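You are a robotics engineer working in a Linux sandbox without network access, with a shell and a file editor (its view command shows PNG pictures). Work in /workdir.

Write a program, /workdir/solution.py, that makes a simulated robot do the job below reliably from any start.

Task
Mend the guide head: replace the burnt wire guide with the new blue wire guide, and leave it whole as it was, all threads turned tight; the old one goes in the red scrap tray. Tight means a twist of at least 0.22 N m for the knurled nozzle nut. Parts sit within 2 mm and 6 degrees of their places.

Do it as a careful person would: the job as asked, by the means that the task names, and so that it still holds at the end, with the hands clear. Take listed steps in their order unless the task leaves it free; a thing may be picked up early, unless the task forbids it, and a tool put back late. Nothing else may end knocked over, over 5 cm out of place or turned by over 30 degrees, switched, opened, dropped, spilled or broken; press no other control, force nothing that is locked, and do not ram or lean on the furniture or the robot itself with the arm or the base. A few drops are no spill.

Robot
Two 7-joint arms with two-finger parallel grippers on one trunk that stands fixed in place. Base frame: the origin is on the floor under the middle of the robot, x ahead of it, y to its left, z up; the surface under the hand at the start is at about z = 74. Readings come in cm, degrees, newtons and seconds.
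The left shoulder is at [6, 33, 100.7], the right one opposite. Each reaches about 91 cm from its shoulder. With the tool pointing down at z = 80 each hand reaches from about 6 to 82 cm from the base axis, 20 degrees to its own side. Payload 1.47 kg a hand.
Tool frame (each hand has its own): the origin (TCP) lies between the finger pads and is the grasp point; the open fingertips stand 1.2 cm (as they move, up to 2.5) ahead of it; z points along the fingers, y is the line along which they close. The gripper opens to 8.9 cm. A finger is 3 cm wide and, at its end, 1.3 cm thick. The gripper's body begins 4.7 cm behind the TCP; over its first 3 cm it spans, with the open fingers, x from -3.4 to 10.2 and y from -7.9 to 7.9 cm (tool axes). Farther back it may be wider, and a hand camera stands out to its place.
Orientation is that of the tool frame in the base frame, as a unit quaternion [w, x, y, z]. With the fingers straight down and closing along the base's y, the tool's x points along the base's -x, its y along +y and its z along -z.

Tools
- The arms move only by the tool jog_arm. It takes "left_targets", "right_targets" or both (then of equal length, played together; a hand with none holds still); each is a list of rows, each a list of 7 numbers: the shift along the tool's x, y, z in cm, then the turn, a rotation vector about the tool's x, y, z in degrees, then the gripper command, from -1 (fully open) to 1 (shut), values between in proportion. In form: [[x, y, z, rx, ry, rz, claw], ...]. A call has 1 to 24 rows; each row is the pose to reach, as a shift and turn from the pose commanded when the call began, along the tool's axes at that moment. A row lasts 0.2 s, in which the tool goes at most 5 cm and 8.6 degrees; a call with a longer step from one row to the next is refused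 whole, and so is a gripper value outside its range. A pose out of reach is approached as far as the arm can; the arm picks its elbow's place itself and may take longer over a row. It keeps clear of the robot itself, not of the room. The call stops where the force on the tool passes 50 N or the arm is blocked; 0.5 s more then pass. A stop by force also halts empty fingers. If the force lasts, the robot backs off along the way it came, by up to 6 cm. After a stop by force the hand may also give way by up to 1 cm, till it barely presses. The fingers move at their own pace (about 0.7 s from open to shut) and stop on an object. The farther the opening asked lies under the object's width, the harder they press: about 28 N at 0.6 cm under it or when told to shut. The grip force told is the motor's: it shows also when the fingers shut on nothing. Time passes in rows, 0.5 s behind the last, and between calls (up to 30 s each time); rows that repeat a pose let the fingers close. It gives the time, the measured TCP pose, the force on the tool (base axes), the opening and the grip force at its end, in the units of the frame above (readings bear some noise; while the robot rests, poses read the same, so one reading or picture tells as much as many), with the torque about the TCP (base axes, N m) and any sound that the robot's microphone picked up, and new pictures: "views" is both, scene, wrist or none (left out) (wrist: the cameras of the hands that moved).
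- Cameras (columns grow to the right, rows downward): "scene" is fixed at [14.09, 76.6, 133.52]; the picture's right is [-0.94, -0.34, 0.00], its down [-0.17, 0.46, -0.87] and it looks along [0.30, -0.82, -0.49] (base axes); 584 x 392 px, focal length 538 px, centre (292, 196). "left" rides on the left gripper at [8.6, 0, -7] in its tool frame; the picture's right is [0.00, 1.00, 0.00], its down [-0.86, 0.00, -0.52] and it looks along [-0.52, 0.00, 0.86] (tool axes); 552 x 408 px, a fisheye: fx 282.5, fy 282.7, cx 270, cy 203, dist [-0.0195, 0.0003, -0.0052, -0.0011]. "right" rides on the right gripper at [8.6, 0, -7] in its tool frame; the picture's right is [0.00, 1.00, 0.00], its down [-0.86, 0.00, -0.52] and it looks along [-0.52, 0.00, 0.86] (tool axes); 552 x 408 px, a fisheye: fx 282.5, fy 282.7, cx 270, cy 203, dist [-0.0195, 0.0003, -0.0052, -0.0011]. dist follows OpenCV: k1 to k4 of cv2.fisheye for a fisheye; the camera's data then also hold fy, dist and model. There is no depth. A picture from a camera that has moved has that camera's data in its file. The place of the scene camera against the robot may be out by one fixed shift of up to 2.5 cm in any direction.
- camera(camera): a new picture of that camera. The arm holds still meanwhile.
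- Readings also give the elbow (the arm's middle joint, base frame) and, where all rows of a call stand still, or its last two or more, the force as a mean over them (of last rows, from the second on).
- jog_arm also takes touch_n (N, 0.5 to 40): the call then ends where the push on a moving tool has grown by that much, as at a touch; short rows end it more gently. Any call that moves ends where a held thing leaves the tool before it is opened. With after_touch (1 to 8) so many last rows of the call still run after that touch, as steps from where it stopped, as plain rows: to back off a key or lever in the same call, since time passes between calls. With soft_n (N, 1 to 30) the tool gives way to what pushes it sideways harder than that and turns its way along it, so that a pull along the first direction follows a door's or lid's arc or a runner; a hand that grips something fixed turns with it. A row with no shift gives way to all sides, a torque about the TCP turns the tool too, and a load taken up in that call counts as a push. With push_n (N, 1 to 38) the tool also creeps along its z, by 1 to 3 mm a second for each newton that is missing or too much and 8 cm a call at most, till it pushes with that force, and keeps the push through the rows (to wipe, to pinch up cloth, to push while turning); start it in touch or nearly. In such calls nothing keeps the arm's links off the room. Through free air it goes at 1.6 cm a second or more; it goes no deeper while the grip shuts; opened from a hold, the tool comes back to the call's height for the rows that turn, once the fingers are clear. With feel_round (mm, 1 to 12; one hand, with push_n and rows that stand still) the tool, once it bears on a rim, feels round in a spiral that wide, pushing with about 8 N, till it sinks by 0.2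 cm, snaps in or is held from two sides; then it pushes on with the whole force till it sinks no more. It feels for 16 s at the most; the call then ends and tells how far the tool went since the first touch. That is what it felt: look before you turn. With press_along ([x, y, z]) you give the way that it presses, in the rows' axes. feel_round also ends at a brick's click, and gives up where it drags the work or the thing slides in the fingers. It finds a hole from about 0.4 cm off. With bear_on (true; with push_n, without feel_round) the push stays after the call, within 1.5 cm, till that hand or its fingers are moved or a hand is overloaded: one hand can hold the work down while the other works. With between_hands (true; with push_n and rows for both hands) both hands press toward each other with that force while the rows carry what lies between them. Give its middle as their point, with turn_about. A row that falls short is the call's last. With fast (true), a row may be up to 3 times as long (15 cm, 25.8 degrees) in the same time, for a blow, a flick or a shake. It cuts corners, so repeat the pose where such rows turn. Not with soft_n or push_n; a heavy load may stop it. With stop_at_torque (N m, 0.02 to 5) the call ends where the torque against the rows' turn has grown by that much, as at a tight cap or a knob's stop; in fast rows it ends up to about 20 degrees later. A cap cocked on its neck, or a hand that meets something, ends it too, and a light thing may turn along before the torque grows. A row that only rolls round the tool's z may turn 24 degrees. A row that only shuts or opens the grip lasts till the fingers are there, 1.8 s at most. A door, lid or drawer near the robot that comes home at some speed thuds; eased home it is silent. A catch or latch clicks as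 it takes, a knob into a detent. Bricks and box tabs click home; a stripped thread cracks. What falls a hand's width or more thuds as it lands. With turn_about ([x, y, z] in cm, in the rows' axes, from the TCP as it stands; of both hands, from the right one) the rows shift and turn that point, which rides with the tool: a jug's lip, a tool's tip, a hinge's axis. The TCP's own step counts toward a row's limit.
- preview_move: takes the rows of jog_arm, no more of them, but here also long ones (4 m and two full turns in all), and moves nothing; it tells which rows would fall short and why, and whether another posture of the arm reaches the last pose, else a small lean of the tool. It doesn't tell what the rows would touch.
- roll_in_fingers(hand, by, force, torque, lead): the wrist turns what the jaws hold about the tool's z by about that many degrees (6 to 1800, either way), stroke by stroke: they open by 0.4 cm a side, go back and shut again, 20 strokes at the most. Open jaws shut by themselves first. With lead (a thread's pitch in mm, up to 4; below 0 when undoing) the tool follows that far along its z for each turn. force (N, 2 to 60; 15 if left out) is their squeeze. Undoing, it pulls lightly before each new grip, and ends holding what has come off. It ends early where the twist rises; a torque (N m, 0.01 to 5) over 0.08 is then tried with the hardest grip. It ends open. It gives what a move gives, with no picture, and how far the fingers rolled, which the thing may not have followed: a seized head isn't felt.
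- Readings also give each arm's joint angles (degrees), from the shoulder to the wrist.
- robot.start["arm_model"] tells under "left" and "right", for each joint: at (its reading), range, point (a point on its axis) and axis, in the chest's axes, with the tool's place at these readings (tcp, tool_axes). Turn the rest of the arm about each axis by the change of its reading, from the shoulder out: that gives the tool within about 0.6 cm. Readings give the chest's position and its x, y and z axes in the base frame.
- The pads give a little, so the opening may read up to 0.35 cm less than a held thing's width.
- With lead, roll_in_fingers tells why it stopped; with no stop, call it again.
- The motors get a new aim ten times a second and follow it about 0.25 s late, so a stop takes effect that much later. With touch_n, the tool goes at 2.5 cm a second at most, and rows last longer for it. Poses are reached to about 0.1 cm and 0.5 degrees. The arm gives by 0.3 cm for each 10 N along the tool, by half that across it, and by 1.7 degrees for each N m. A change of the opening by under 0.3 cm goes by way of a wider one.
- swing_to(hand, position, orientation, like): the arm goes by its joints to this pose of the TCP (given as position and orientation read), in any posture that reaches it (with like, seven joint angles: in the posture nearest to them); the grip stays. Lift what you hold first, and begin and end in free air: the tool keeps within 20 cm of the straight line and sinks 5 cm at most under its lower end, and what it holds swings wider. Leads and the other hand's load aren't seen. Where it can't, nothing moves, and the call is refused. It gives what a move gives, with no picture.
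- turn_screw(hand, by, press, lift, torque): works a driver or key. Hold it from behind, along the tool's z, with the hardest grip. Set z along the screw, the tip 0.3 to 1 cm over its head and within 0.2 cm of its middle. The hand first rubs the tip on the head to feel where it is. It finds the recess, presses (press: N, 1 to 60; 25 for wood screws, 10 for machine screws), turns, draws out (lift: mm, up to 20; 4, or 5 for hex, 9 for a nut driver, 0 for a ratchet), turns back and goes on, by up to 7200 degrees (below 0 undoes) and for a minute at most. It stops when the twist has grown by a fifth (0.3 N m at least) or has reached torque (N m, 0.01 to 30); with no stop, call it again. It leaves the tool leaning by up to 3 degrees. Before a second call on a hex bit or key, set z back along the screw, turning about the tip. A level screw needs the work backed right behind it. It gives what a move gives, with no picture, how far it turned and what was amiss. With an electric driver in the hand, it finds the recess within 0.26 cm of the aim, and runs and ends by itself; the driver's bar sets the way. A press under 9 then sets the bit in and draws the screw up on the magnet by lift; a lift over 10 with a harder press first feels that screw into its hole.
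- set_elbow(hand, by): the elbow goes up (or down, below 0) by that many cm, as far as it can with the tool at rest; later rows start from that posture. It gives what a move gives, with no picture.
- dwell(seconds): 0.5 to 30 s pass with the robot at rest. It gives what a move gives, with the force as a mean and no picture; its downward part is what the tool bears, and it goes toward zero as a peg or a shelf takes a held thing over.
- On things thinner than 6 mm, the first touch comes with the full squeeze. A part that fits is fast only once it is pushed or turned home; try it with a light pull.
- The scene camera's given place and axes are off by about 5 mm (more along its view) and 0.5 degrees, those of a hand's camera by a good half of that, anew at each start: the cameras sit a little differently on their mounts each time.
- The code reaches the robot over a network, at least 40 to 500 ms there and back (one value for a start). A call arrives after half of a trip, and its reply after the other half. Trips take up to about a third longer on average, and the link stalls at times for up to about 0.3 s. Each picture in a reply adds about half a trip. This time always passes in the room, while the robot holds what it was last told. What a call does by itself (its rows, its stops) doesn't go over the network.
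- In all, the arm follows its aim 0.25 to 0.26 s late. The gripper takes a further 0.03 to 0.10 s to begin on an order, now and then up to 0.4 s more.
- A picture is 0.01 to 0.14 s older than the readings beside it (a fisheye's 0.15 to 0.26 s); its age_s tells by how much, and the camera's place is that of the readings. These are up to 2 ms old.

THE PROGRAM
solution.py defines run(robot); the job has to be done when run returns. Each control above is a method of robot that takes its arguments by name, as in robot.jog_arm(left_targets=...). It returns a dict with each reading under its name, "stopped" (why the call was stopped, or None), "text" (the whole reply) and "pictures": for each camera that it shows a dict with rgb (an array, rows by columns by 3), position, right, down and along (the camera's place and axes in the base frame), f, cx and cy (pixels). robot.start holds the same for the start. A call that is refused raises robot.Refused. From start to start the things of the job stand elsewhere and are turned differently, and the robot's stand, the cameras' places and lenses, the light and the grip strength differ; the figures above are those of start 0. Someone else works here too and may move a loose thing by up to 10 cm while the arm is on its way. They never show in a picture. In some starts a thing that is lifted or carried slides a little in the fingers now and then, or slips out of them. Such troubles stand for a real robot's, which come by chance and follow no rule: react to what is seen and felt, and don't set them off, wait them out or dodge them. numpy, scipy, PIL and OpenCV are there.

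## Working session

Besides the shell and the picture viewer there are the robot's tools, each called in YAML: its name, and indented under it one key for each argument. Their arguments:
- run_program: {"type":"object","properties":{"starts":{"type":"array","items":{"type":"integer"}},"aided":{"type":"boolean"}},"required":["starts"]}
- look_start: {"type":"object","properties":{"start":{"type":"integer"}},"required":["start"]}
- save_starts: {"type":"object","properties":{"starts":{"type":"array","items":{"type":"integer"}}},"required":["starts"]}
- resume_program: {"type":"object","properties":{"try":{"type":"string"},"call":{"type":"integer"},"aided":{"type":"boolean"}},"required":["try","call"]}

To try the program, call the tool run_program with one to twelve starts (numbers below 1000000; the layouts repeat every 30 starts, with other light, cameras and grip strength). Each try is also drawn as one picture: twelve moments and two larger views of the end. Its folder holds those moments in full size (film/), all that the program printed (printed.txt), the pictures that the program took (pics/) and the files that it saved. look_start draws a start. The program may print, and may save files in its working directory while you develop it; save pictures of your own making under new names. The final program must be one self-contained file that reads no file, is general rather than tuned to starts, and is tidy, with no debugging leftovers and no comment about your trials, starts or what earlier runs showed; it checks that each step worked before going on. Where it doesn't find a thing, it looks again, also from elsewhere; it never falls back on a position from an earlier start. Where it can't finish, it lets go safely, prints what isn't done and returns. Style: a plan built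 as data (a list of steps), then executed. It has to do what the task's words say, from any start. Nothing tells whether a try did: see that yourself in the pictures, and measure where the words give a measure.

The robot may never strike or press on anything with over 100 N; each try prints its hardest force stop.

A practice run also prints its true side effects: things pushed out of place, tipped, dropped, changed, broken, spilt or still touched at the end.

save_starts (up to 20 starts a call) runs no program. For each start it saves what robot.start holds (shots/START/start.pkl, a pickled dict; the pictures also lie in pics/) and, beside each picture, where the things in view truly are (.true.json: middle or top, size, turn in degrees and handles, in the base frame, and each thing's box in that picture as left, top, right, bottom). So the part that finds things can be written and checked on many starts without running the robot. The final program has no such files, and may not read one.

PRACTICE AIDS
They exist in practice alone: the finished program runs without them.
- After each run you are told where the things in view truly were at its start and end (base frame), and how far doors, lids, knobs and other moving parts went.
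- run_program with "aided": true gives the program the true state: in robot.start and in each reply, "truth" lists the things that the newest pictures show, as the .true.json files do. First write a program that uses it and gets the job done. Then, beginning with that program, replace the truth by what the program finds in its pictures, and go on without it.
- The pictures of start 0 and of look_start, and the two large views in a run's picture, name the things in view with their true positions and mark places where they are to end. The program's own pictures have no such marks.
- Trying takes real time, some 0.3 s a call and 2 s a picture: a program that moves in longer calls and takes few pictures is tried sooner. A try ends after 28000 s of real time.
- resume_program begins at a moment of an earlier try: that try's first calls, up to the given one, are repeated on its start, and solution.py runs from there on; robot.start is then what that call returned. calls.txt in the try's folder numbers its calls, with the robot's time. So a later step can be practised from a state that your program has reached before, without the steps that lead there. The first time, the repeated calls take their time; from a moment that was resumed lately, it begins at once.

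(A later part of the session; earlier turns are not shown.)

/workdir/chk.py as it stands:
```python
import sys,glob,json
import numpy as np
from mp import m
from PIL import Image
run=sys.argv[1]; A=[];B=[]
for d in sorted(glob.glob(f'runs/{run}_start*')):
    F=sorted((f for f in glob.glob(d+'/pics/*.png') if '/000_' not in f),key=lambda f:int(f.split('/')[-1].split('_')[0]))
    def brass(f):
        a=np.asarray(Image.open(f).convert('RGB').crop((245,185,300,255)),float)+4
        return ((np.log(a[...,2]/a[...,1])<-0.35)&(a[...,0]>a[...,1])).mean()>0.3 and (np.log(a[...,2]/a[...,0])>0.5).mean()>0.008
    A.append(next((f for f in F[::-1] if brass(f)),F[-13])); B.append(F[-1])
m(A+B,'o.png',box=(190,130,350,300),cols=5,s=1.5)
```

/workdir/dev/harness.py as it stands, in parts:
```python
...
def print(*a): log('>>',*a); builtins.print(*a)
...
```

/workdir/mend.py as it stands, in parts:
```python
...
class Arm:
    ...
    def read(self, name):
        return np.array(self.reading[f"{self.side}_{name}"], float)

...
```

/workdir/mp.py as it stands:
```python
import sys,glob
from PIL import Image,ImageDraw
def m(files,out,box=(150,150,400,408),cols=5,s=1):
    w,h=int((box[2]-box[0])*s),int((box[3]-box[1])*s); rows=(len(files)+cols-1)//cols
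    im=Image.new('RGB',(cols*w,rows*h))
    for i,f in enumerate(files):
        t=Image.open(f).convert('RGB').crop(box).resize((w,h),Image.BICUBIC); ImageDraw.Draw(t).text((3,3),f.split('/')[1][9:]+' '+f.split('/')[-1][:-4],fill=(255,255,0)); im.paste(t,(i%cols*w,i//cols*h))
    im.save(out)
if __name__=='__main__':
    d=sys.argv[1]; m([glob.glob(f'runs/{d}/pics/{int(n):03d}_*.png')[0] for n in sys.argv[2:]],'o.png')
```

run_program:
  starts: [340,341,342,343,344,345,346,347,348,349]

```text
start 340: the program ran to its end; ended at 770 s after 492 calls; force stops 0; side effects: none; picture: runs/041_start340/film.png
truly, at the start (base frame, cm): blue wire guide middle [38.4, -5.8, 76.4], turned -107.0 degrees; jet nozzle middle [33.0, 8.0, 85.3], turned -90.0 degrees; knurled nozzle nut middle [33.0, 8.0, 83.3], turned -90.0 degrees; red scrap tray top [31.0, -9.0, 75.4], turned -90.0 degrees; red scrap tray middle [31.0, -9.0, 76.2], turned -90.0 degrees; guide head middle [33.0, 8.0, 78.9], turned -90.0 degrees; guide kit board middle [37.0, 8.0, 75.4], turned -90.0 degrees; guide head leaflet middle [71.7, 11.7, 87.3], turned -84.0 degrees; red parts case middle [43.0, -40.5, 74.8], turned 7.0 degrees
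truly, at the end (base frame, cm): blue wire guide middle [33.0, 7.9, 82.8], turned -92.0 degrees; jet nozzle middle [33.0, 8.0, 85.3], turned -91.0 degrees; knurled nozzle nut middle [33.0, 8.0, 83.3], turned 32.0 degrees; burnt wire guide middle [30.8, -9.1, 76.8], turned -104.0 degrees; red scrap tray top [31.0, -9.0, 75.4], turned -90.0 degrees; guide head middle [33.0, 8.0, 78.9], turned -90.0 degrees; guide kit board middle [37.0, 8.0, 75.4], turned -90.0 degrees; red scrap tray middle [31.0, -9.0, 76.2], turned -90.0 degrees; guide head leaflet middle [71.7, 11.7, 87.3], turned -84.0 degrees
truly, parts that move: brown mailer left inner wall turns from 90 (shut) to 0 (open) degrees: 0 at the start, 0 to 0 on the way, 0 at the end
The nut bears 0.34 N m.
Done: the new guide is in the head and the burnt one in the tray.

start 341: the program ran to its end; ended at 976 s after 565 calls; force stops 0; side effects: none; picture: runs/041_start341/film.png
truly, at the start (base frame, cm): blue wire guide middle [47.0, -10.8, 76.4], turned -144.0 degrees; jet nozzle middle [33.0, 8.0, 85.3], turned -90.0 degrees; knurled nozzle nut middle [33.0, 8.0, 83.3], turned -90.0 degrees; red scrap tray top [34.4, -9.0, 75.4], turned 168.0 degrees; red scrap tray middle [34.4, -9.0, 76.2], turned 168.0 degrees; guide head middle [33.0, 8.0, 78.9], turned -90.0 degrees; guide kit board middle [37.0, 8.0, 75.4], turned -90.0 degrees; guide head leaflet middle [68.4, -1.7, 87.3], turned -96.0 degrees
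truly, at the end (base frame, cm): blue wire guide middle [33.0, 8.1, 82.8], turned -118.0 degrees; jet nozzle middle [33.0, 8.1, 85.3], turned -89.0 degrees; knurled nozzle nut middle [33.0, 8.1, 83.3], turned 30.0 degrees; burnt wire guide middle [34.5, -9.0, 76.8], turned 163.0 degrees; red scrap tray top [34.4, -9.0, 75.4], turned 168.0 degrees; guide head middle [33.0, 8.1, 78.9], turned -91.0 degrees; guide kit board middle [37.0, 8.0, 75.4], turned -90.0 degrees; red scrap tray middle [34.4, -9.0, 76.2], turned 168.0 degrees; guide head leaflet middle [68.4, -1.7, 87.3], turned -96.0 degrees
truly, parts that move: brown mailer left inner wall turns from 90 (shut) to 0 (open) degrees: 0 at the start, 0 to 0 on the way, 0 at the end
The nut bears 0.31 N m.
Done: the new guide is in the head and the burnt one in the tray.

start 342: the program ran to its end; ended at 712 s after 470 calls; force stops 0; side effects: none; picture: runs/041_start342/film.png
truly, at the start (base frame, cm): blue wire guide middle [38.2, 2.6, 76.4], turned 140.0 degrees; jet nozzle middle [33.0, 13.0, 85.3], turned -90.0 degrees; knurled nozzle nut middle [33.0, 13.0, 83.3], turned -90.0 degrees; red scrap tray top [41.6, -7.8, 75.4], turned 159.0 degrees; red scrap tray middle [41.6, -7.8, 76.2], turned 159.0 degrees; guide head middle [33.0, 13.0, 78.9], turned -90.0 degrees; guide kit board middle [37.0, 13.0, 75.4], turned -90.0 degrees; red parts case middle [43.0, -35.5, 74.8], turned 7.0 degrees
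truly, at the end (base frame, cm): jet nozzle middle [32.9, 13.0, 85.3], turned -97.0 degrees; knurled nozzle nut middle [32.9, 13.0, 83.3], turned -137.0 degrees; burnt wire guide middle [41.6, -8.0, 76.8], turned -42.0 degrees; red scrap tray top [41.6, -7.8, 75.4], turned 159.0 degrees; guide head middle [32.9, 13.0, 78.9], turned -90.0 degrees; guide kit board middle [37.0, 13.0, 75.4], turned -90.0 degrees; red scrap tray middle [41.6, -7.8, 76.2], turned 159.0 degrees; brown mailer left front ear middle [25.1, -55.0, 74.1], turned to -0.0 degrees (shut 90.0, open 0.0); brown mailer left wall top middle [33.1, -50.8, 74.1], turned to 0.0 degrees (shut 90.0, open 0.0); brown mailer left outer wall middle [33.1, -54.0, 74.1], turned to -0.0 degrees (shut 90.0, open 0.0); brown mailer left inner wall middle [33.1, -47.6, 74.1], turned to 0.0 degrees (shut 90.0, open 0.0); brown mailer front wall middle [25.0, -66.0, 74.1], turned to -0.0 degrees (shut 90.0, open 0.0); blue parts case middle [29.0, -36.0, 74.8], turned -8.0 degrees; brown mailer left back ear middle [41.1, -55.0, 74.1], turned to 0.0 degrees (shut 90.0, open 0.0); brown mailer middle [33.1, -66.0, 74.1], turned -90.0 degrees; guide head leaflet middle [70.1, 9.2, 87.3], turned -93.0 degrees
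truly, parts that move: brown mailer left front ear turns from 90 (shut) to 0 (open) degrees: -0 at the start, -0 to -0 on the way, -0 at the end; brown mailer left wall top turns from 90 (shut) to 0 (open) degrees: 0 at the start, 0 to 0 on the way, 0 at the end; brown mailer left outer wall turns from 90 (shut) to 0 (open) degrees: -0 at the start, -0 to -0 on the way, -0 at the end; brown mailer left inner wall turns from 90 (shut) to 0 (open) degrees: 0 at the start, 0 to 0 on the way, 0 at the end; brown mailer front wall turns from 90 (shut) to 0 (open) degrees: -0 at the start, -0 to -0 on the way, -0 at the end; brown mailer left back ear turns from 90 (shut) to 0 (open) degrees: 0 at the start, 0 to 0 on the way, 0 at the end; brown mailer back wall turns from 90 (shut) to 0 (open) degrees: -0 at the start, -0 to -0 on the way, -0 at the end; brown mailer left lid wing turns from 90 (shut) to 0 (open) degrees: 0 at the start, 0 to 0 on the way, 0 at the end
The nut bears 0.34 N m.
Done: the new guide is in the head and the burnt one in the tray.

start 343: the program ran to its end; ended at 843 s after 603 calls; force stops 0; side effects: none; picture: runs/041_start343/film.png
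truly, at the start (base frame, cm): blue wire guide middle [49.1, -10.3, 76.4], turned -102.0 degrees; jet nozzle middle [33.0, 3.0, 85.3], turned -90.0 degrees; knurled nozzle nut middle [33.0, 3.0, 83.3], turned -90.0 degrees; red scrap tray top [31.0, -14.0, 75.4], turned -90.0 degrees; guide head middle [33.0, 3.0, 78.9], turned -90.0 degrees; red scrap tray middle [31.0, -14.0, 76.2], turned -90.0 degrees; guide kit board middle [37.0, 3.0, 75.4], turned -90.0 degrees; red parts case middle [43.0, -45.5, 74.8], turned 7.0 degrees; blue parts case middle [29.0, -46.0, 74.8], turned -8.0 degrees; guide head leaflet middle [73.1, 2.1, 87.3], turned -94.0 degrees
truly, at the end (base frame, cm): blue wire guide middle [33.0, 3.0, 82.8], turned -78.0 degrees; jet nozzle middle [33.0, 3.0, 85.3], turned -91.0 degrees; knurled nozzle nut middle [33.0, 3.0, 83.3], turned 26.0 degrees; burnt wire guide middle [31.1, -14.2, 76.8], turned -91.0 degrees; red scrap tray top [31.0, -14.0, 75.4], turned -90.0 degrees; guide head middle [33.0, 3.0, 78.9], turned -91.0 degrees; guide kit board middle [37.0, 3.0, 75.4], turned -90.0 degrees; red scrap tray middle [31.0, -14.0, 76.2], turned -90.0 degrees; guide head leaflet middle [73.1, 2.1, 87.3], turned -94.0 degrees
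truly, parts that move: brown mailer left inner wall turns from 90 (shut) to 0 (open) degrees: 0 at the start, 0 to 0 on the way, 0 at the end
The nut bears 0.32 N m.
Done: the new guide is in the head and the burnt one in the tray.

start 344: the program ran to its end; ended at 1009 s after 673 calls; force stops 0; side effects: none; picture: runs/041_start344/film.png
truly, at the start (base frame, cm): blue wire guide middle [45.8, 5.8, 76.4], turned -39.0 degrees; jet nozzle middle [38.0, 8.0, 85.3], turned -90.0 degrees; knurled nozzle nut middle [38.0, 8.0, 83.3], turned -90.0 degrees; red scrap tray top [46.6, -15.6, 75.4], turned -145.0 degrees; red scrap tray middle [46.6, -15.6, 76.2], turned -145.0 degrees; guide head middle [38.0, 8.0, 78.9], turned -90.0 degrees; guide kit board middle [42.0, 8.0, 75.4], turned -90.0 degrees
truly, at the end (base frame, cm): jet nozzle middle [37.9, 8.1, 85.3], turned -91.0 degrees; knurled nozzle nut middle [37.9, 8.2, 83.3], turned -140.0 degrees; burnt wire guide middle [46.6, -15.8, 76.8], turned 16.0 degrees; red scrap tray top [46.5, -15.5, 75.4], turned -145.0 degrees; guide head middle [37.9, 8.2, 78.9], turned -91.0 degrees; guide kit board middle [41.9, 8.1, 75.4], turned -90.0 degrees; red scrap tray middle [46.5, -15.5, 76.2], turned -145.0 degrees; brown mailer left front ear middle [30.1, -60.0, 74.1], turned to -0.0 degrees (shut 90.0, open 0.0); blue parts case middle [34.0, -41.0, 74.8], turned -8.0 degrees; brown mailer left inner wall middle [38.1, -52.6, 74.1], turned to 0.0 degrees (shut 90.0, open 0.0); brown mailer left wall top middle [38.1, -55.7, 74.1], turned to 0.0 degrees (shut 90.0, open 0.0); guide head leaflet middle [72.7, 4.0, 87.3], turned -88.0 degrees; brown mailer left outer wall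 middle [38.1, -59.0, 74.1], turned to -0.0 degrees (shut 90.0, open 0.0); brown mailer front wall middle [30.0, -71.0, 74.1], turned to -0.0 degrees (shut 90.0, open 0.0); brown mailer left back ear middle [46.1, -59.9, 74.1], turned to 0.0 degrees (shut 90.0, open 0.0); brown mailer middle [38.1, -71.0, 74.1], turned -90.0 degrees
truly, parts that move: brown mailer left front ear turns from 90 (shut) to 0 (open) degrees: -0 at the start, -0 to -0 on the way, -0 at the end; brown mailer left inner wall turns from 90 (shut) to 0 (open) degrees: 0 at the start, 0 to 0 on the way, 0 at the end; brown mailer left wall top turns from 90 (shut) to 0 (open) degrees: 0 at the start, 0 to 0 on the way, 0 at the end; brown mailer left outer wall turns from 90 (shut) to 0 (open) degrees: -0 at the start, -0 to -0 on the way, -0 at the end; brown mailer front wall turns from 90 (shut) to 0 (open) degrees: -0 at the start, -0 to -0 on the way, -0 at the end; brown mailer left back ear turns from 90 (shut) to 0 (open) degrees: 0 at the start, 0 to 0 on the way, 0 at the end
fit nozzle nut: the part left the fingers
The nut bears 0.32 N m.
Done: the new guide is in the head and the burnt one in the tray.

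start 345: the program ran to its end; ended at 1158 s after 721 calls; force stops 0; side effects: none; picture: runs/041_start345/film.png
truly, at the start (base frame, cm): blue wire guide middle [38.3, -13.0, 76.4], turned 5.0 degrees; jet nozzle middle [33.0, 8.0, 85.3], turned -90.0 degrees; knurled nozzle nut middle [33.0, 8.0, 83.3], turned -90.0 degrees; red scrap tray top [34.8, -4.8, 75.4], turned -175.0 degrees; red scrap tray middle [34.8, -4.8, 76.2], turned -175.0 degrees; guide head middle [33.0, 8.0, 78.9], turned -90.0 degrees; guide kit board middle [37.0, 8.0, 75.4], turned -90.0 degrees; red parts case middle [43.0, -40.5, 74.8], turned 7.0 degrees
truly, at the end (base frame, cm): blue wire guide middle [33.0, 7.9, 82.8], turned 104.0 degrees; jet nozzle middle [33.0, 7.9, 85.3], turned -92.0 degrees; knurled nozzle nut middle [33.0, 8.0, 83.3], turned 38.0 degrees; burnt wire guide middle [34.8, -5.0, 76.8], turned -180.0 degrees; red scrap tray top [34.8, -4.8, 75.4], turned -175.0 degrees; guide head middle [33.0, 8.0, 78.9], turned -91.0 degrees; guide kit board middle [37.0, 8.0, 75.4], turned -90.0 degrees; red scrap tray middle [34.8, -4.8, 76.2], turned -175.0 degrees; guide head leaflet middle [70.8, 15.1, 87.3], turned -92.0 degrees
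truly, parts that move: brown mailer left inner wall turns from 90 (shut) to 0 (open) degrees: 0 at the start, 0 to 0 on the way, 0 at the end; brown mailer left wall top turns from 90 (shut) to 0 (open) degrees: 0 at the start, 0 to 0 on the way, 0 at the end; brown mailer left outer wall turns from 90 (shut) to 0 (open) degrees: -0 at the start, -0 to -0 on the way, -0 at the end; brown mailer left front ear turns from 90 (shut) to 0 (open) degrees: -0 at the start, -0 to -0 on the way, -0 at the end; brown mailer left back ear turns from 90 (shut) to 0 (open) degrees: 0 at the start, 0 to 0 on the way, 0 at the end; brown mailer left lid wing turns from 90 (shut) to 0 (open) degrees: 0 at the start, 0 to 0 on the way, 0 at the end; brown mailer front wall turns from 90 (shut) to 0 (open) degrees: -0 at the start, -0 to -0 on the way, -0 at the end; brown mailer back wall turns from 90 (shut) to 0 (open) degrees: -0 at the start, -0 to -0 on the way, -0 at the end
set aside nozzle nut: the part left the fingers
set aside retaining ring: the part left the fingers
fit blue wire guide: the part left the fingers
The nut bears 0.32 N m.
Done: the new guide is in the head and the burnt one in the tray.

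start 346: the program ran to its end; ended at 958 s after 549 calls; force stops 0; side effects: none; picture: runs/041_start346/film.png
truly, at the start (base frame, cm): blue wire guide middle [37.4, 22.5, 76.4], turned -109.0 degrees; jet nozzle middle [38.0, 13.0, 85.3], turned -90.0 degrees; knurled nozzle nut middle [38.0, 13.0, 83.3], turned -90.0 degrees; red scrap tray top [37.9, -1.6, 75.4], turned 45.0 degrees; red scrap tray middle [37.9, -1.6, 76.2], turned 45.0 degrees; guide head middle [38.0, 13.0, 78.9], turned -90.0 degrees; guide kit board middle [42.0, 13.0, 75.4], turned -90.0 degrees; blue parts case middle [34.0, -36.0, 74.8], turned -8.0 degrees
truly, at the end (base frame, cm): jet nozzle middle [38.0, 13.0, 85.3], turned -92.0 degrees; knurled nozzle nut middle [38.1, 12.9, 83.3], turned 100.0 degrees; burnt wire guide middle [37.9, -1.9, 76.8], turned 30.0 degrees; red scrap tray top [37.9, -1.6, 75.4], turned 45.0 degrees; guide head middle [38.1, 12.9, 78.9], turned -91.0 degrees; guide kit board middle [42.0, 13.0, 75.4], turned -90.0 degrees; red scrap tray middle [37.9, -1.6, 76.2], turned 45.0 degrees; brown mailer left front ear middle [30.1, -55.0, 74.1], turned to -0.0 degrees (shut 90.0, open 0.0); brown mailer left wall top middle [38.1, -50.7, 74.1], turned to 0.0 degrees (shut 90.0, open 0.0); brown mailer left outer wall middle [38.1, -54.0, 74.1], turned to -0.0 degrees (shut 90.0, open 0.0); brown mailer left inner wall middle [38.1, -47.6, 74.1], turned to 0.0 degrees (shut 90.0, open 0.0); brown mailer front wall middle [30.0, -66.0, 74.1], turned to -0.0 degrees (shut 90.0, open 0.0); blue parts case middle [34.0, -36.0, 74.8], turned -8.0 degrees; brown mailer middle [38.1, -66.0, 74.1], turned -90.0 degrees; brown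 mailer left back ear middle [46.1, -54.9, 74.1], turned to 0.0 degrees (shut 90.0, open 0.0); brown mailer back wall middle [46.3, -66.0, 74.1], turned to -0.0 degrees (shut 90.0, open 0.0)
truly, parts that move: brown mailer left front ear turns from 90 (shut) to 0 (open) degrees: -0 at the start, -0 to -0 on the way, -0 at the end; brown mailer left wall top turns from 90 (shut) to 0 (open) degrees: 0 at the start, 0 to 0 on the way, 0 at the end; brown mailer left outer wall turns from 90 (shut) to 0 (open) degrees: -0 at the start, -0 to -0 on the way, -0 at the end; brown mailer left inner wall turns from 90 (shut) to 0 (open) degrees: 0 at the start, 0 to 0 on the way, 0 at the end; brown mailer front wall turns from 90 (shut) to 0 (open) degrees: -0 at the start, -0 to -0 on the way, -0 at the end; brown mailer left back ear turns from 90 (shut) to 0 (open) degrees: 0 at the start, 0 to 0 on the way, 0 at the end; brown mailer back wall turns from 90 (shut) to 0 (open) degrees: -0 at the start, -0 to -0 on the way, -0 at the end; brown mailer right front ear turns from 90 (shut) to 0 (open) degrees: -0 at the start, -0 to -0 on the way, -0 at the end
The nut bears 0.30 N m.
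Done: the new guide is in the head and the burnt one in the tray.

start 347: the program ran to its end; ended at 751 s after 472 calls; force stops 0; side effects: none; picture: runs/041_start347/film.png
truly, at the start (base frame, cm): blue wire guide middle [41.1, 2.0, 76.4], turned 40.0 degrees; jet nozzle middle [33.0, -2.0, 85.3], turned -90.0 degrees; knurled nozzle nut middle [33.0, -2.0, 83.3], turned -90.0 degrees; red scrap tray top [40.0, -22.6, 75.4], turned -40.0 degrees; guide head middle [33.0, -2.0, 78.9], turned -90.0 degrees; red scrap tray middle [40.0, -22.6, 76.2], turned -40.0 degrees; guide kit board middle [37.0, -2.0, 75.4], turned -90.0 degrees; guide head leaflet middle [68.6, 11.7, 87.3], turned -83.0 degrees; red parts case middle [43.0, -50.5, 74.8], turned 7.0 degrees; blue parts case middle [29.0, -51.0, 74.8], turned -8.0 degrees
truly, at the end (base frame, cm): jet nozzle middle [33.0, -2.0, 85.3], turned -91.0 degrees; knurled nozzle nut middle [33.0, -2.0, 83.3], turned 87.0 degrees; burnt wire guide middle [39.9, -22.8, 76.8], turned -51.0 degrees; red scrap tray top [40.0, -22.6, 75.4], turned -40.0 degrees; guide head middle [33.0, -2.0, 78.9], turned -90.0 degrees; guide kit board middle [37.0, -2.0, 75.4], turned -90.0 degrees; red scrap tray middle [40.0, -22.6, 76.2], turned -40.0 degrees; blue parts case middle [29.0, -51.0, 74.8], turned -8.0 degrees; brown mailer left inner wall middle [33.1, -62.6, 74.1], turned to 0.0 degrees (shut 90.0, open 0.0); brown mailer left wall top middle [33.1, -65.8, 74.1], turned to 0.0 degrees (shut 90.0, open 0.0); red parts case middle [43.0, -50.5, 74.8], turned 7.0 degrees; brown mailer left front ear middle [25.1, -70.0, 74.1], turned to -0.0 degrees (shut 90.0, open 0.0); brown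 mailer left outer wall middle [33.1, -69.0, 74.1], turned to -0.0 degrees (shut 90.0, open 0.0); guide head leaflet middle [68.6, 11.7, 87.3], turned -83.0 degrees; brown mailer left back ear middle [41.1, -69.9, 74.1], turned to 0.0 degrees (shut 90.0, open 0.0)
truly, parts that move: brown mailer left inner wall turns from 90 (shut) to 0 (open) degrees: 0 at the start, 0 to 0 on the way, 0 at the end; brown mailer left wall top turns from 90 (shut) to 0 (open) degrees: 0 at the start, 0 to 0 on the way, 0 at the end; brown mailer left front ear turns from 90 (shut) to 0 (open) degrees: -0 at the start, -0 to -0 on the way, -0 at the end; brown mailer left outer wall turns from 90 (shut) to 0 (open) degrees: -0 at the start, -0 to -0 on the way, -0 at the end; brown mailer left back ear turns from 90 (shut) to 0 (open) degrees: 0 at the start, 0 to 0 on the way, 0 at the end
The nut bears 0.30 N m.
Done: the new guide is in the head and the burnt one in the tray.

start 348: the program ran to its end; ended at 733 s after 476 calls; force stops 0; side effects: none; picture: runs/041_start348/film.png
truly, at the start (base frame, cm): blue wire guide middle [24.9, 15.7, 76.4], turned 64.0 degrees; jet nozzle middle [33.0, 18.0, 85.3], turned -90.0 degrees; knurled nozzle nut middle [33.0, 18.0, 83.3], turned -90.0 degrees; red scrap tray top [47.0, 17.1, 75.4], turned -89.0 degrees; red scrap tray middle [47.0, 17.1, 76.2], turned -89.0 degrees; guide head middle [33.0, 18.0, 78.9], turned -90.0 degrees; guide kit board middle [37.0, 18.0, 75.4], turned -90.0 degrees; guide head leaflet middle [71.2, 23.4, 87.3], turned -85.0 degrees
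truly, at the end (base frame, cm): jet nozzle middle [33.0, 18.0, 85.3], turned -97.0 degrees; knurled nozzle nut middle [33.1, 18.0, 83.3], turned 114.0 degrees; burnt wire guide middle [47.1, 17.3, 76.8], turned 68.0 degrees; red scrap tray top [47.0, 17.1, 75.4], turned -89.0 degrees; guide head middle [33.1, 18.0, 78.9], turned -91.0 degrees; guide kit board middle [37.0, 18.0, 75.4], turned -90.0 degrees; red scrap tray middle [47.0, 17.1, 76.2], turned -89.0 degrees; brown mailer left front ear middle [25.1, -50.0, 74.1], turned to -0.0 degrees (shut 90.0, open 0.0); brown mailer left outer wall middle [33.1, -49.0, 74.1], turned to -0.0 degrees (shut 90.0, open 0.0); brown mailer front wall middle [25.0, -61.0, 74.1], turned to -0.0 degrees (shut 90.0, open 0.0); brown mailer left wall top middle [33.1, -45.8, 74.1], turned to 0.0 degrees (shut 90.0, open 0.0); brown mailer middle [33.1, -61.0, 74.1], turned -90.0 degrees; brown mailer left inner wall middle [33.1, -42.6, 74.1], turned to 0.0 degrees (shut 90.0, open 0.0); brown mailer left back ear middle [41.1, -50.0, 74.1], turned to 0.0 degrees (shut 90.0, open 0.0); brown mailer back wall middle [41.3, -61.0, 74.1], turned to -0.0 degrees (shut 90.0, open 0.0); brown mailer right front ear middle [25.1, -72.0, 74.1], turned to -0.0 degrees (shut 90.0, open 0.0)
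truly, parts that move: brown mailer left front ear turns from 90 (shut) to 0 (open) degrees: -0 at the start, -0 to -0 on the way, -0 at the end; brown mailer left outer wall turns from 90 (shut) to 0 (open) degrees: -0 at the start, -0 to -0 on the way, -0 at the end; brown mailer front wall turns from 90 (shut) to 0 (open) degrees: -0 at the start, -0 to -0 on the way, -0 at the end; brown mailer left wall top turns from 90 (shut) to 0 (open) degrees: 0 at the start, 0 to 0 on the way, 0 at the end; brown mailer left inner wall turns from 90 (shut) to 0 (open) degrees: 0 at the start, 0 to 0 on the way, 0 at the end; brown mailer left back ear turns from 90 (shut) to 0 (open) degrees: 0 at the start, 0 to 0 on the way, 0 at the end; brown mailer back wall turns from 90 (shut) to 0 (open) degrees: -0 at the start, -0 to -0 on the way, -0 at the end; brown mailer right front ear turns from 90 (shut) to 0 (open) degrees: -0 at the start, -0 to -0 on the way, -0 at the end
The nut bears 0.39 N m.
Done: the new guide is in the head and the burnt one in the tray.

start 349: the program ran to its end; ended at 926 s after 473 calls; force stops 0; side effects: none; picture: runs/041_start349/film.png
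truly, at the start (base frame, cm): blue wire guide middle [45.9, -17.1, 76.4], turned 167.0 degrees; jet nozzle middle [38.0, 3.0, 85.3], turned -90.0 degrees; knurled nozzle nut middle [38.0, 3.0, 83.3], turned -90.0 degrees; red scrap tray top [36.0, -14.0, 75.4], turned -90.0 degrees; guide head middle [38.0, 3.0, 78.9], turned -90.0 degrees; guide kit board middle [42.0, 3.0, 75.4], turned -90.0 degrees; red scrap tray middle [36.0, -14.0, 76.2], turned -90.0 degrees; blue parts case middle [34.0, -46.0, 74.8], turned -8.0 degrees; red parts case middle [48.0, -45.5, 74.8], turned 7.0 degrees
truly, at the end (base frame, cm): jet nozzle middle [38.0, 3.0, 85.3], turned -90.0 degrees; knurled nozzle nut middle [38.0, 3.0, 83.3], turned 91.0 degrees; burnt wire guide middle [35.8, -14.1, 76.8], turned -105.0 degrees; red scrap tray top [36.0, -14.0, 75.4], turned -90.0 degrees; guide head middle [38.0, 3.0, 78.9], turned -90.0 degrees; guide kit board middle [42.0, 3.0, 75.4], turned -90.0 degrees; red scrap tray middle [36.0, -14.0, 76.2], turned -90.0 degrees; blue parts case middle [34.0, -46.0, 74.8], turned -8.0 degrees; brown mailer left inner wall middle [38.1, -57.6, 74.1], turned to 0.0 degrees (shut 90.0, open 0.0); brown mailer left front ear middle [30.1, -65.0, 74.1], turned to -0.0 degrees (shut 90.0, open 0.0); brown mailer left wall top middle [38.1, -60.7, 74.1], turned to 0.0 degrees (shut 90.0, open 0.0); guide head leaflet middle [74.0, -2.1, 87.3], turned -89.0 degrees; brown mailer left outer wall middle [38.1, -64.0, 74.1], turned to -0.0 degrees (shut 90.0, open 0.0); red parts case middle [48.0, -45.5, 74.8], turned 7.0 degrees; brown mailer left back ear middle [46.1, -64.9, 74.1], turned to 0.0 degrees (shut 90.0, open 0.0); brown mailer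 front wall middle [30.0, -76.0, 74.1], turned to -0.0 degrees (shut 90.0, open 0.0)
truly, parts that move: brown mailer left inner wall turns from 90 (shut) to 0 (open) degrees: 0 at the start, 0 to 0 on the way, 0 at the end; brown mailer left front ear turns from 90 (shut) to 0 (open) degrees: -0 at the start, -0 to -0 on the way, -0 at the end; brown mailer left wall top turns from 90 (shut) to 0 (open) degrees: 0 at the start, 0 to 0 on the way, 0 at the end; brown mailer left outer wall turns from 90 (shut) to 0 (open) degrees: -0 at the start, -0 to -0 on the way, -0 at the end; brown mailer left back ear turns from 90 (shut) to 0 (open) degrees: 0 at the start, 0 to 0 on the way, 0 at the end; brown mailer front wall turns from 90 (shut) to 0 (open) degrees: -0 at the start, -0 to -0 on the way, -0 at the end
The nut bears 0.34 N m.
Done: the new guide is in the head and the burnt one in the tray.
```

```bash
cd /workdir; python chk.py 041; cmp solution.py mend.py && for r in 039_start320 040_start330 041_start349; do cmp solution.py runs/$r/solution.py; done; awk 'length>108' solution.py | wc -l; grep -n "open(\|pickle\|truth\|imwrite\|TODO" solution.py; python - <<'E'
import ast,re
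s=open('solution.py').read(); t=ast.parse(s)
names=[n.name for n in ast.walk(t) if isinstance(n,(ast.FunctionDef,ast.ClassDef))]+[a.asname or a.name for n in t.body if isinstance(n,(ast.Import,ast.ImportFrom)) for a in n.names]+[x.id for n in t.body if isinstance(n,ast.Assign) for tt in n.targets for x in ast.walk(tt) if isinstance(x,ast.Name)]
print('unused:',[n for n in names if len(re.findall(r'\b'+n+r'\b',s))<2])
E
cat runs/039_start*/printed.txt runs/040_start*/printed.txt runs/041_start*/printed.txt | sed 's/.*: the part left/slip: the part left/' | sort | uniq -c; grep -l "left the fingers" runs/0{39,40,41}_start*/printed.txt | wc -l
```

```text
0
unused: []
     30 Done: the new guide is in the head and the burnt one in the tray.
      1 The nut bears 0.28 N m.
      1 The nut bears 0.29 N m.
      5 The nut bears 0.30 N m.
      4 The nut bears 0.31 N m.
     10 The nut bears 0.32 N m.
      1 The nut bears 0.33 N m.
      4 The nut bears 0.34 N m.
      3 The nut bears 0.35 N m.
      1 The nut bears 0.39 N m.
      1 fit jet nozzle: the jet nozzle is not where it was
      2 fit nozzle nut: the nozzle nut is not where it was
      1 fit retaining ring: the retaining ring does not go in
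      1 set aside jet nozzle: the jet nozzle is not where it was
      1 set aside nozzle nut: something holds the hand down
     10 slip: the part left the fingers
      1 survey: the head is out of reach
6
```

View /workdir/o.png

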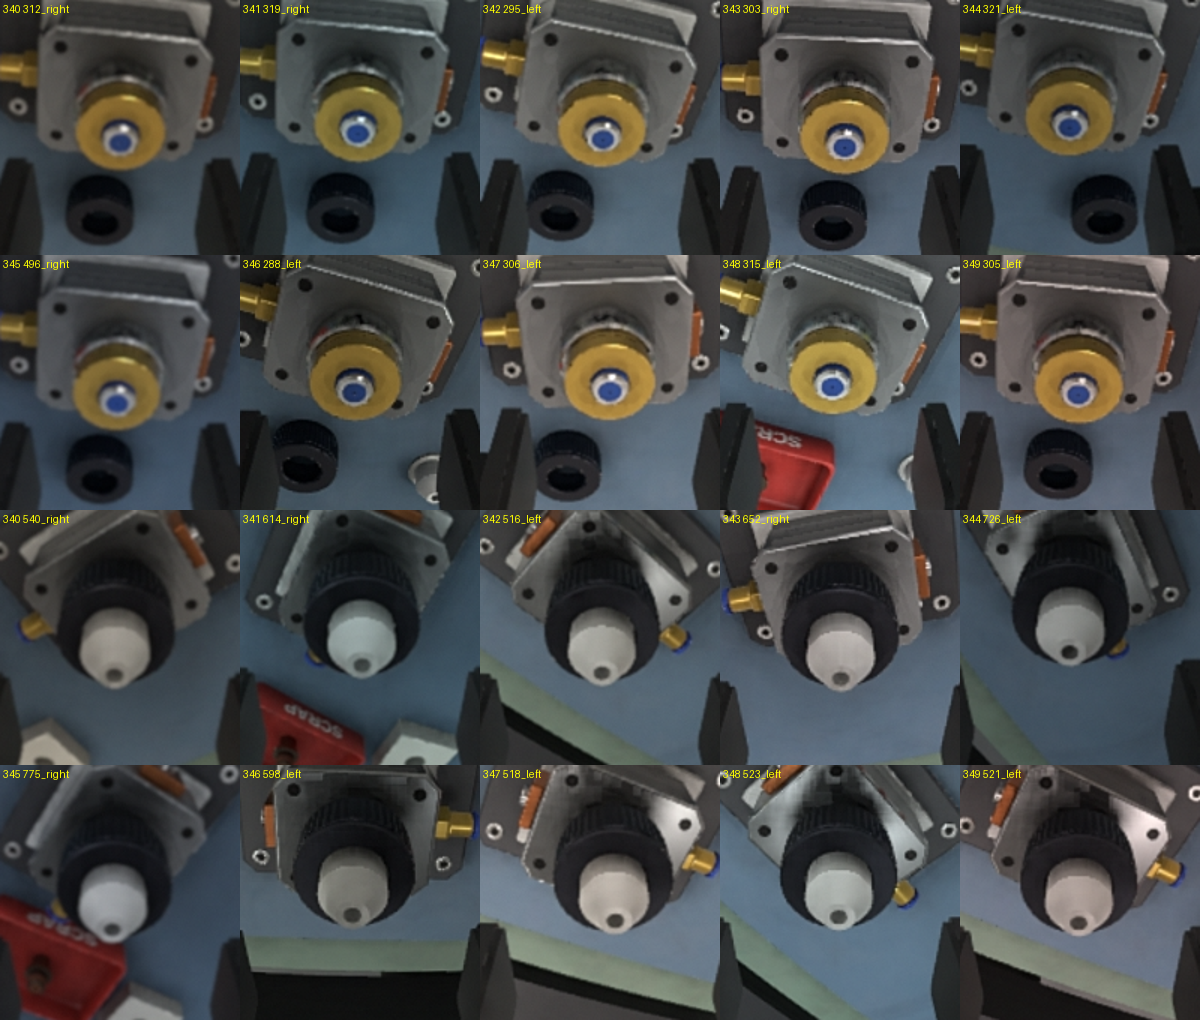

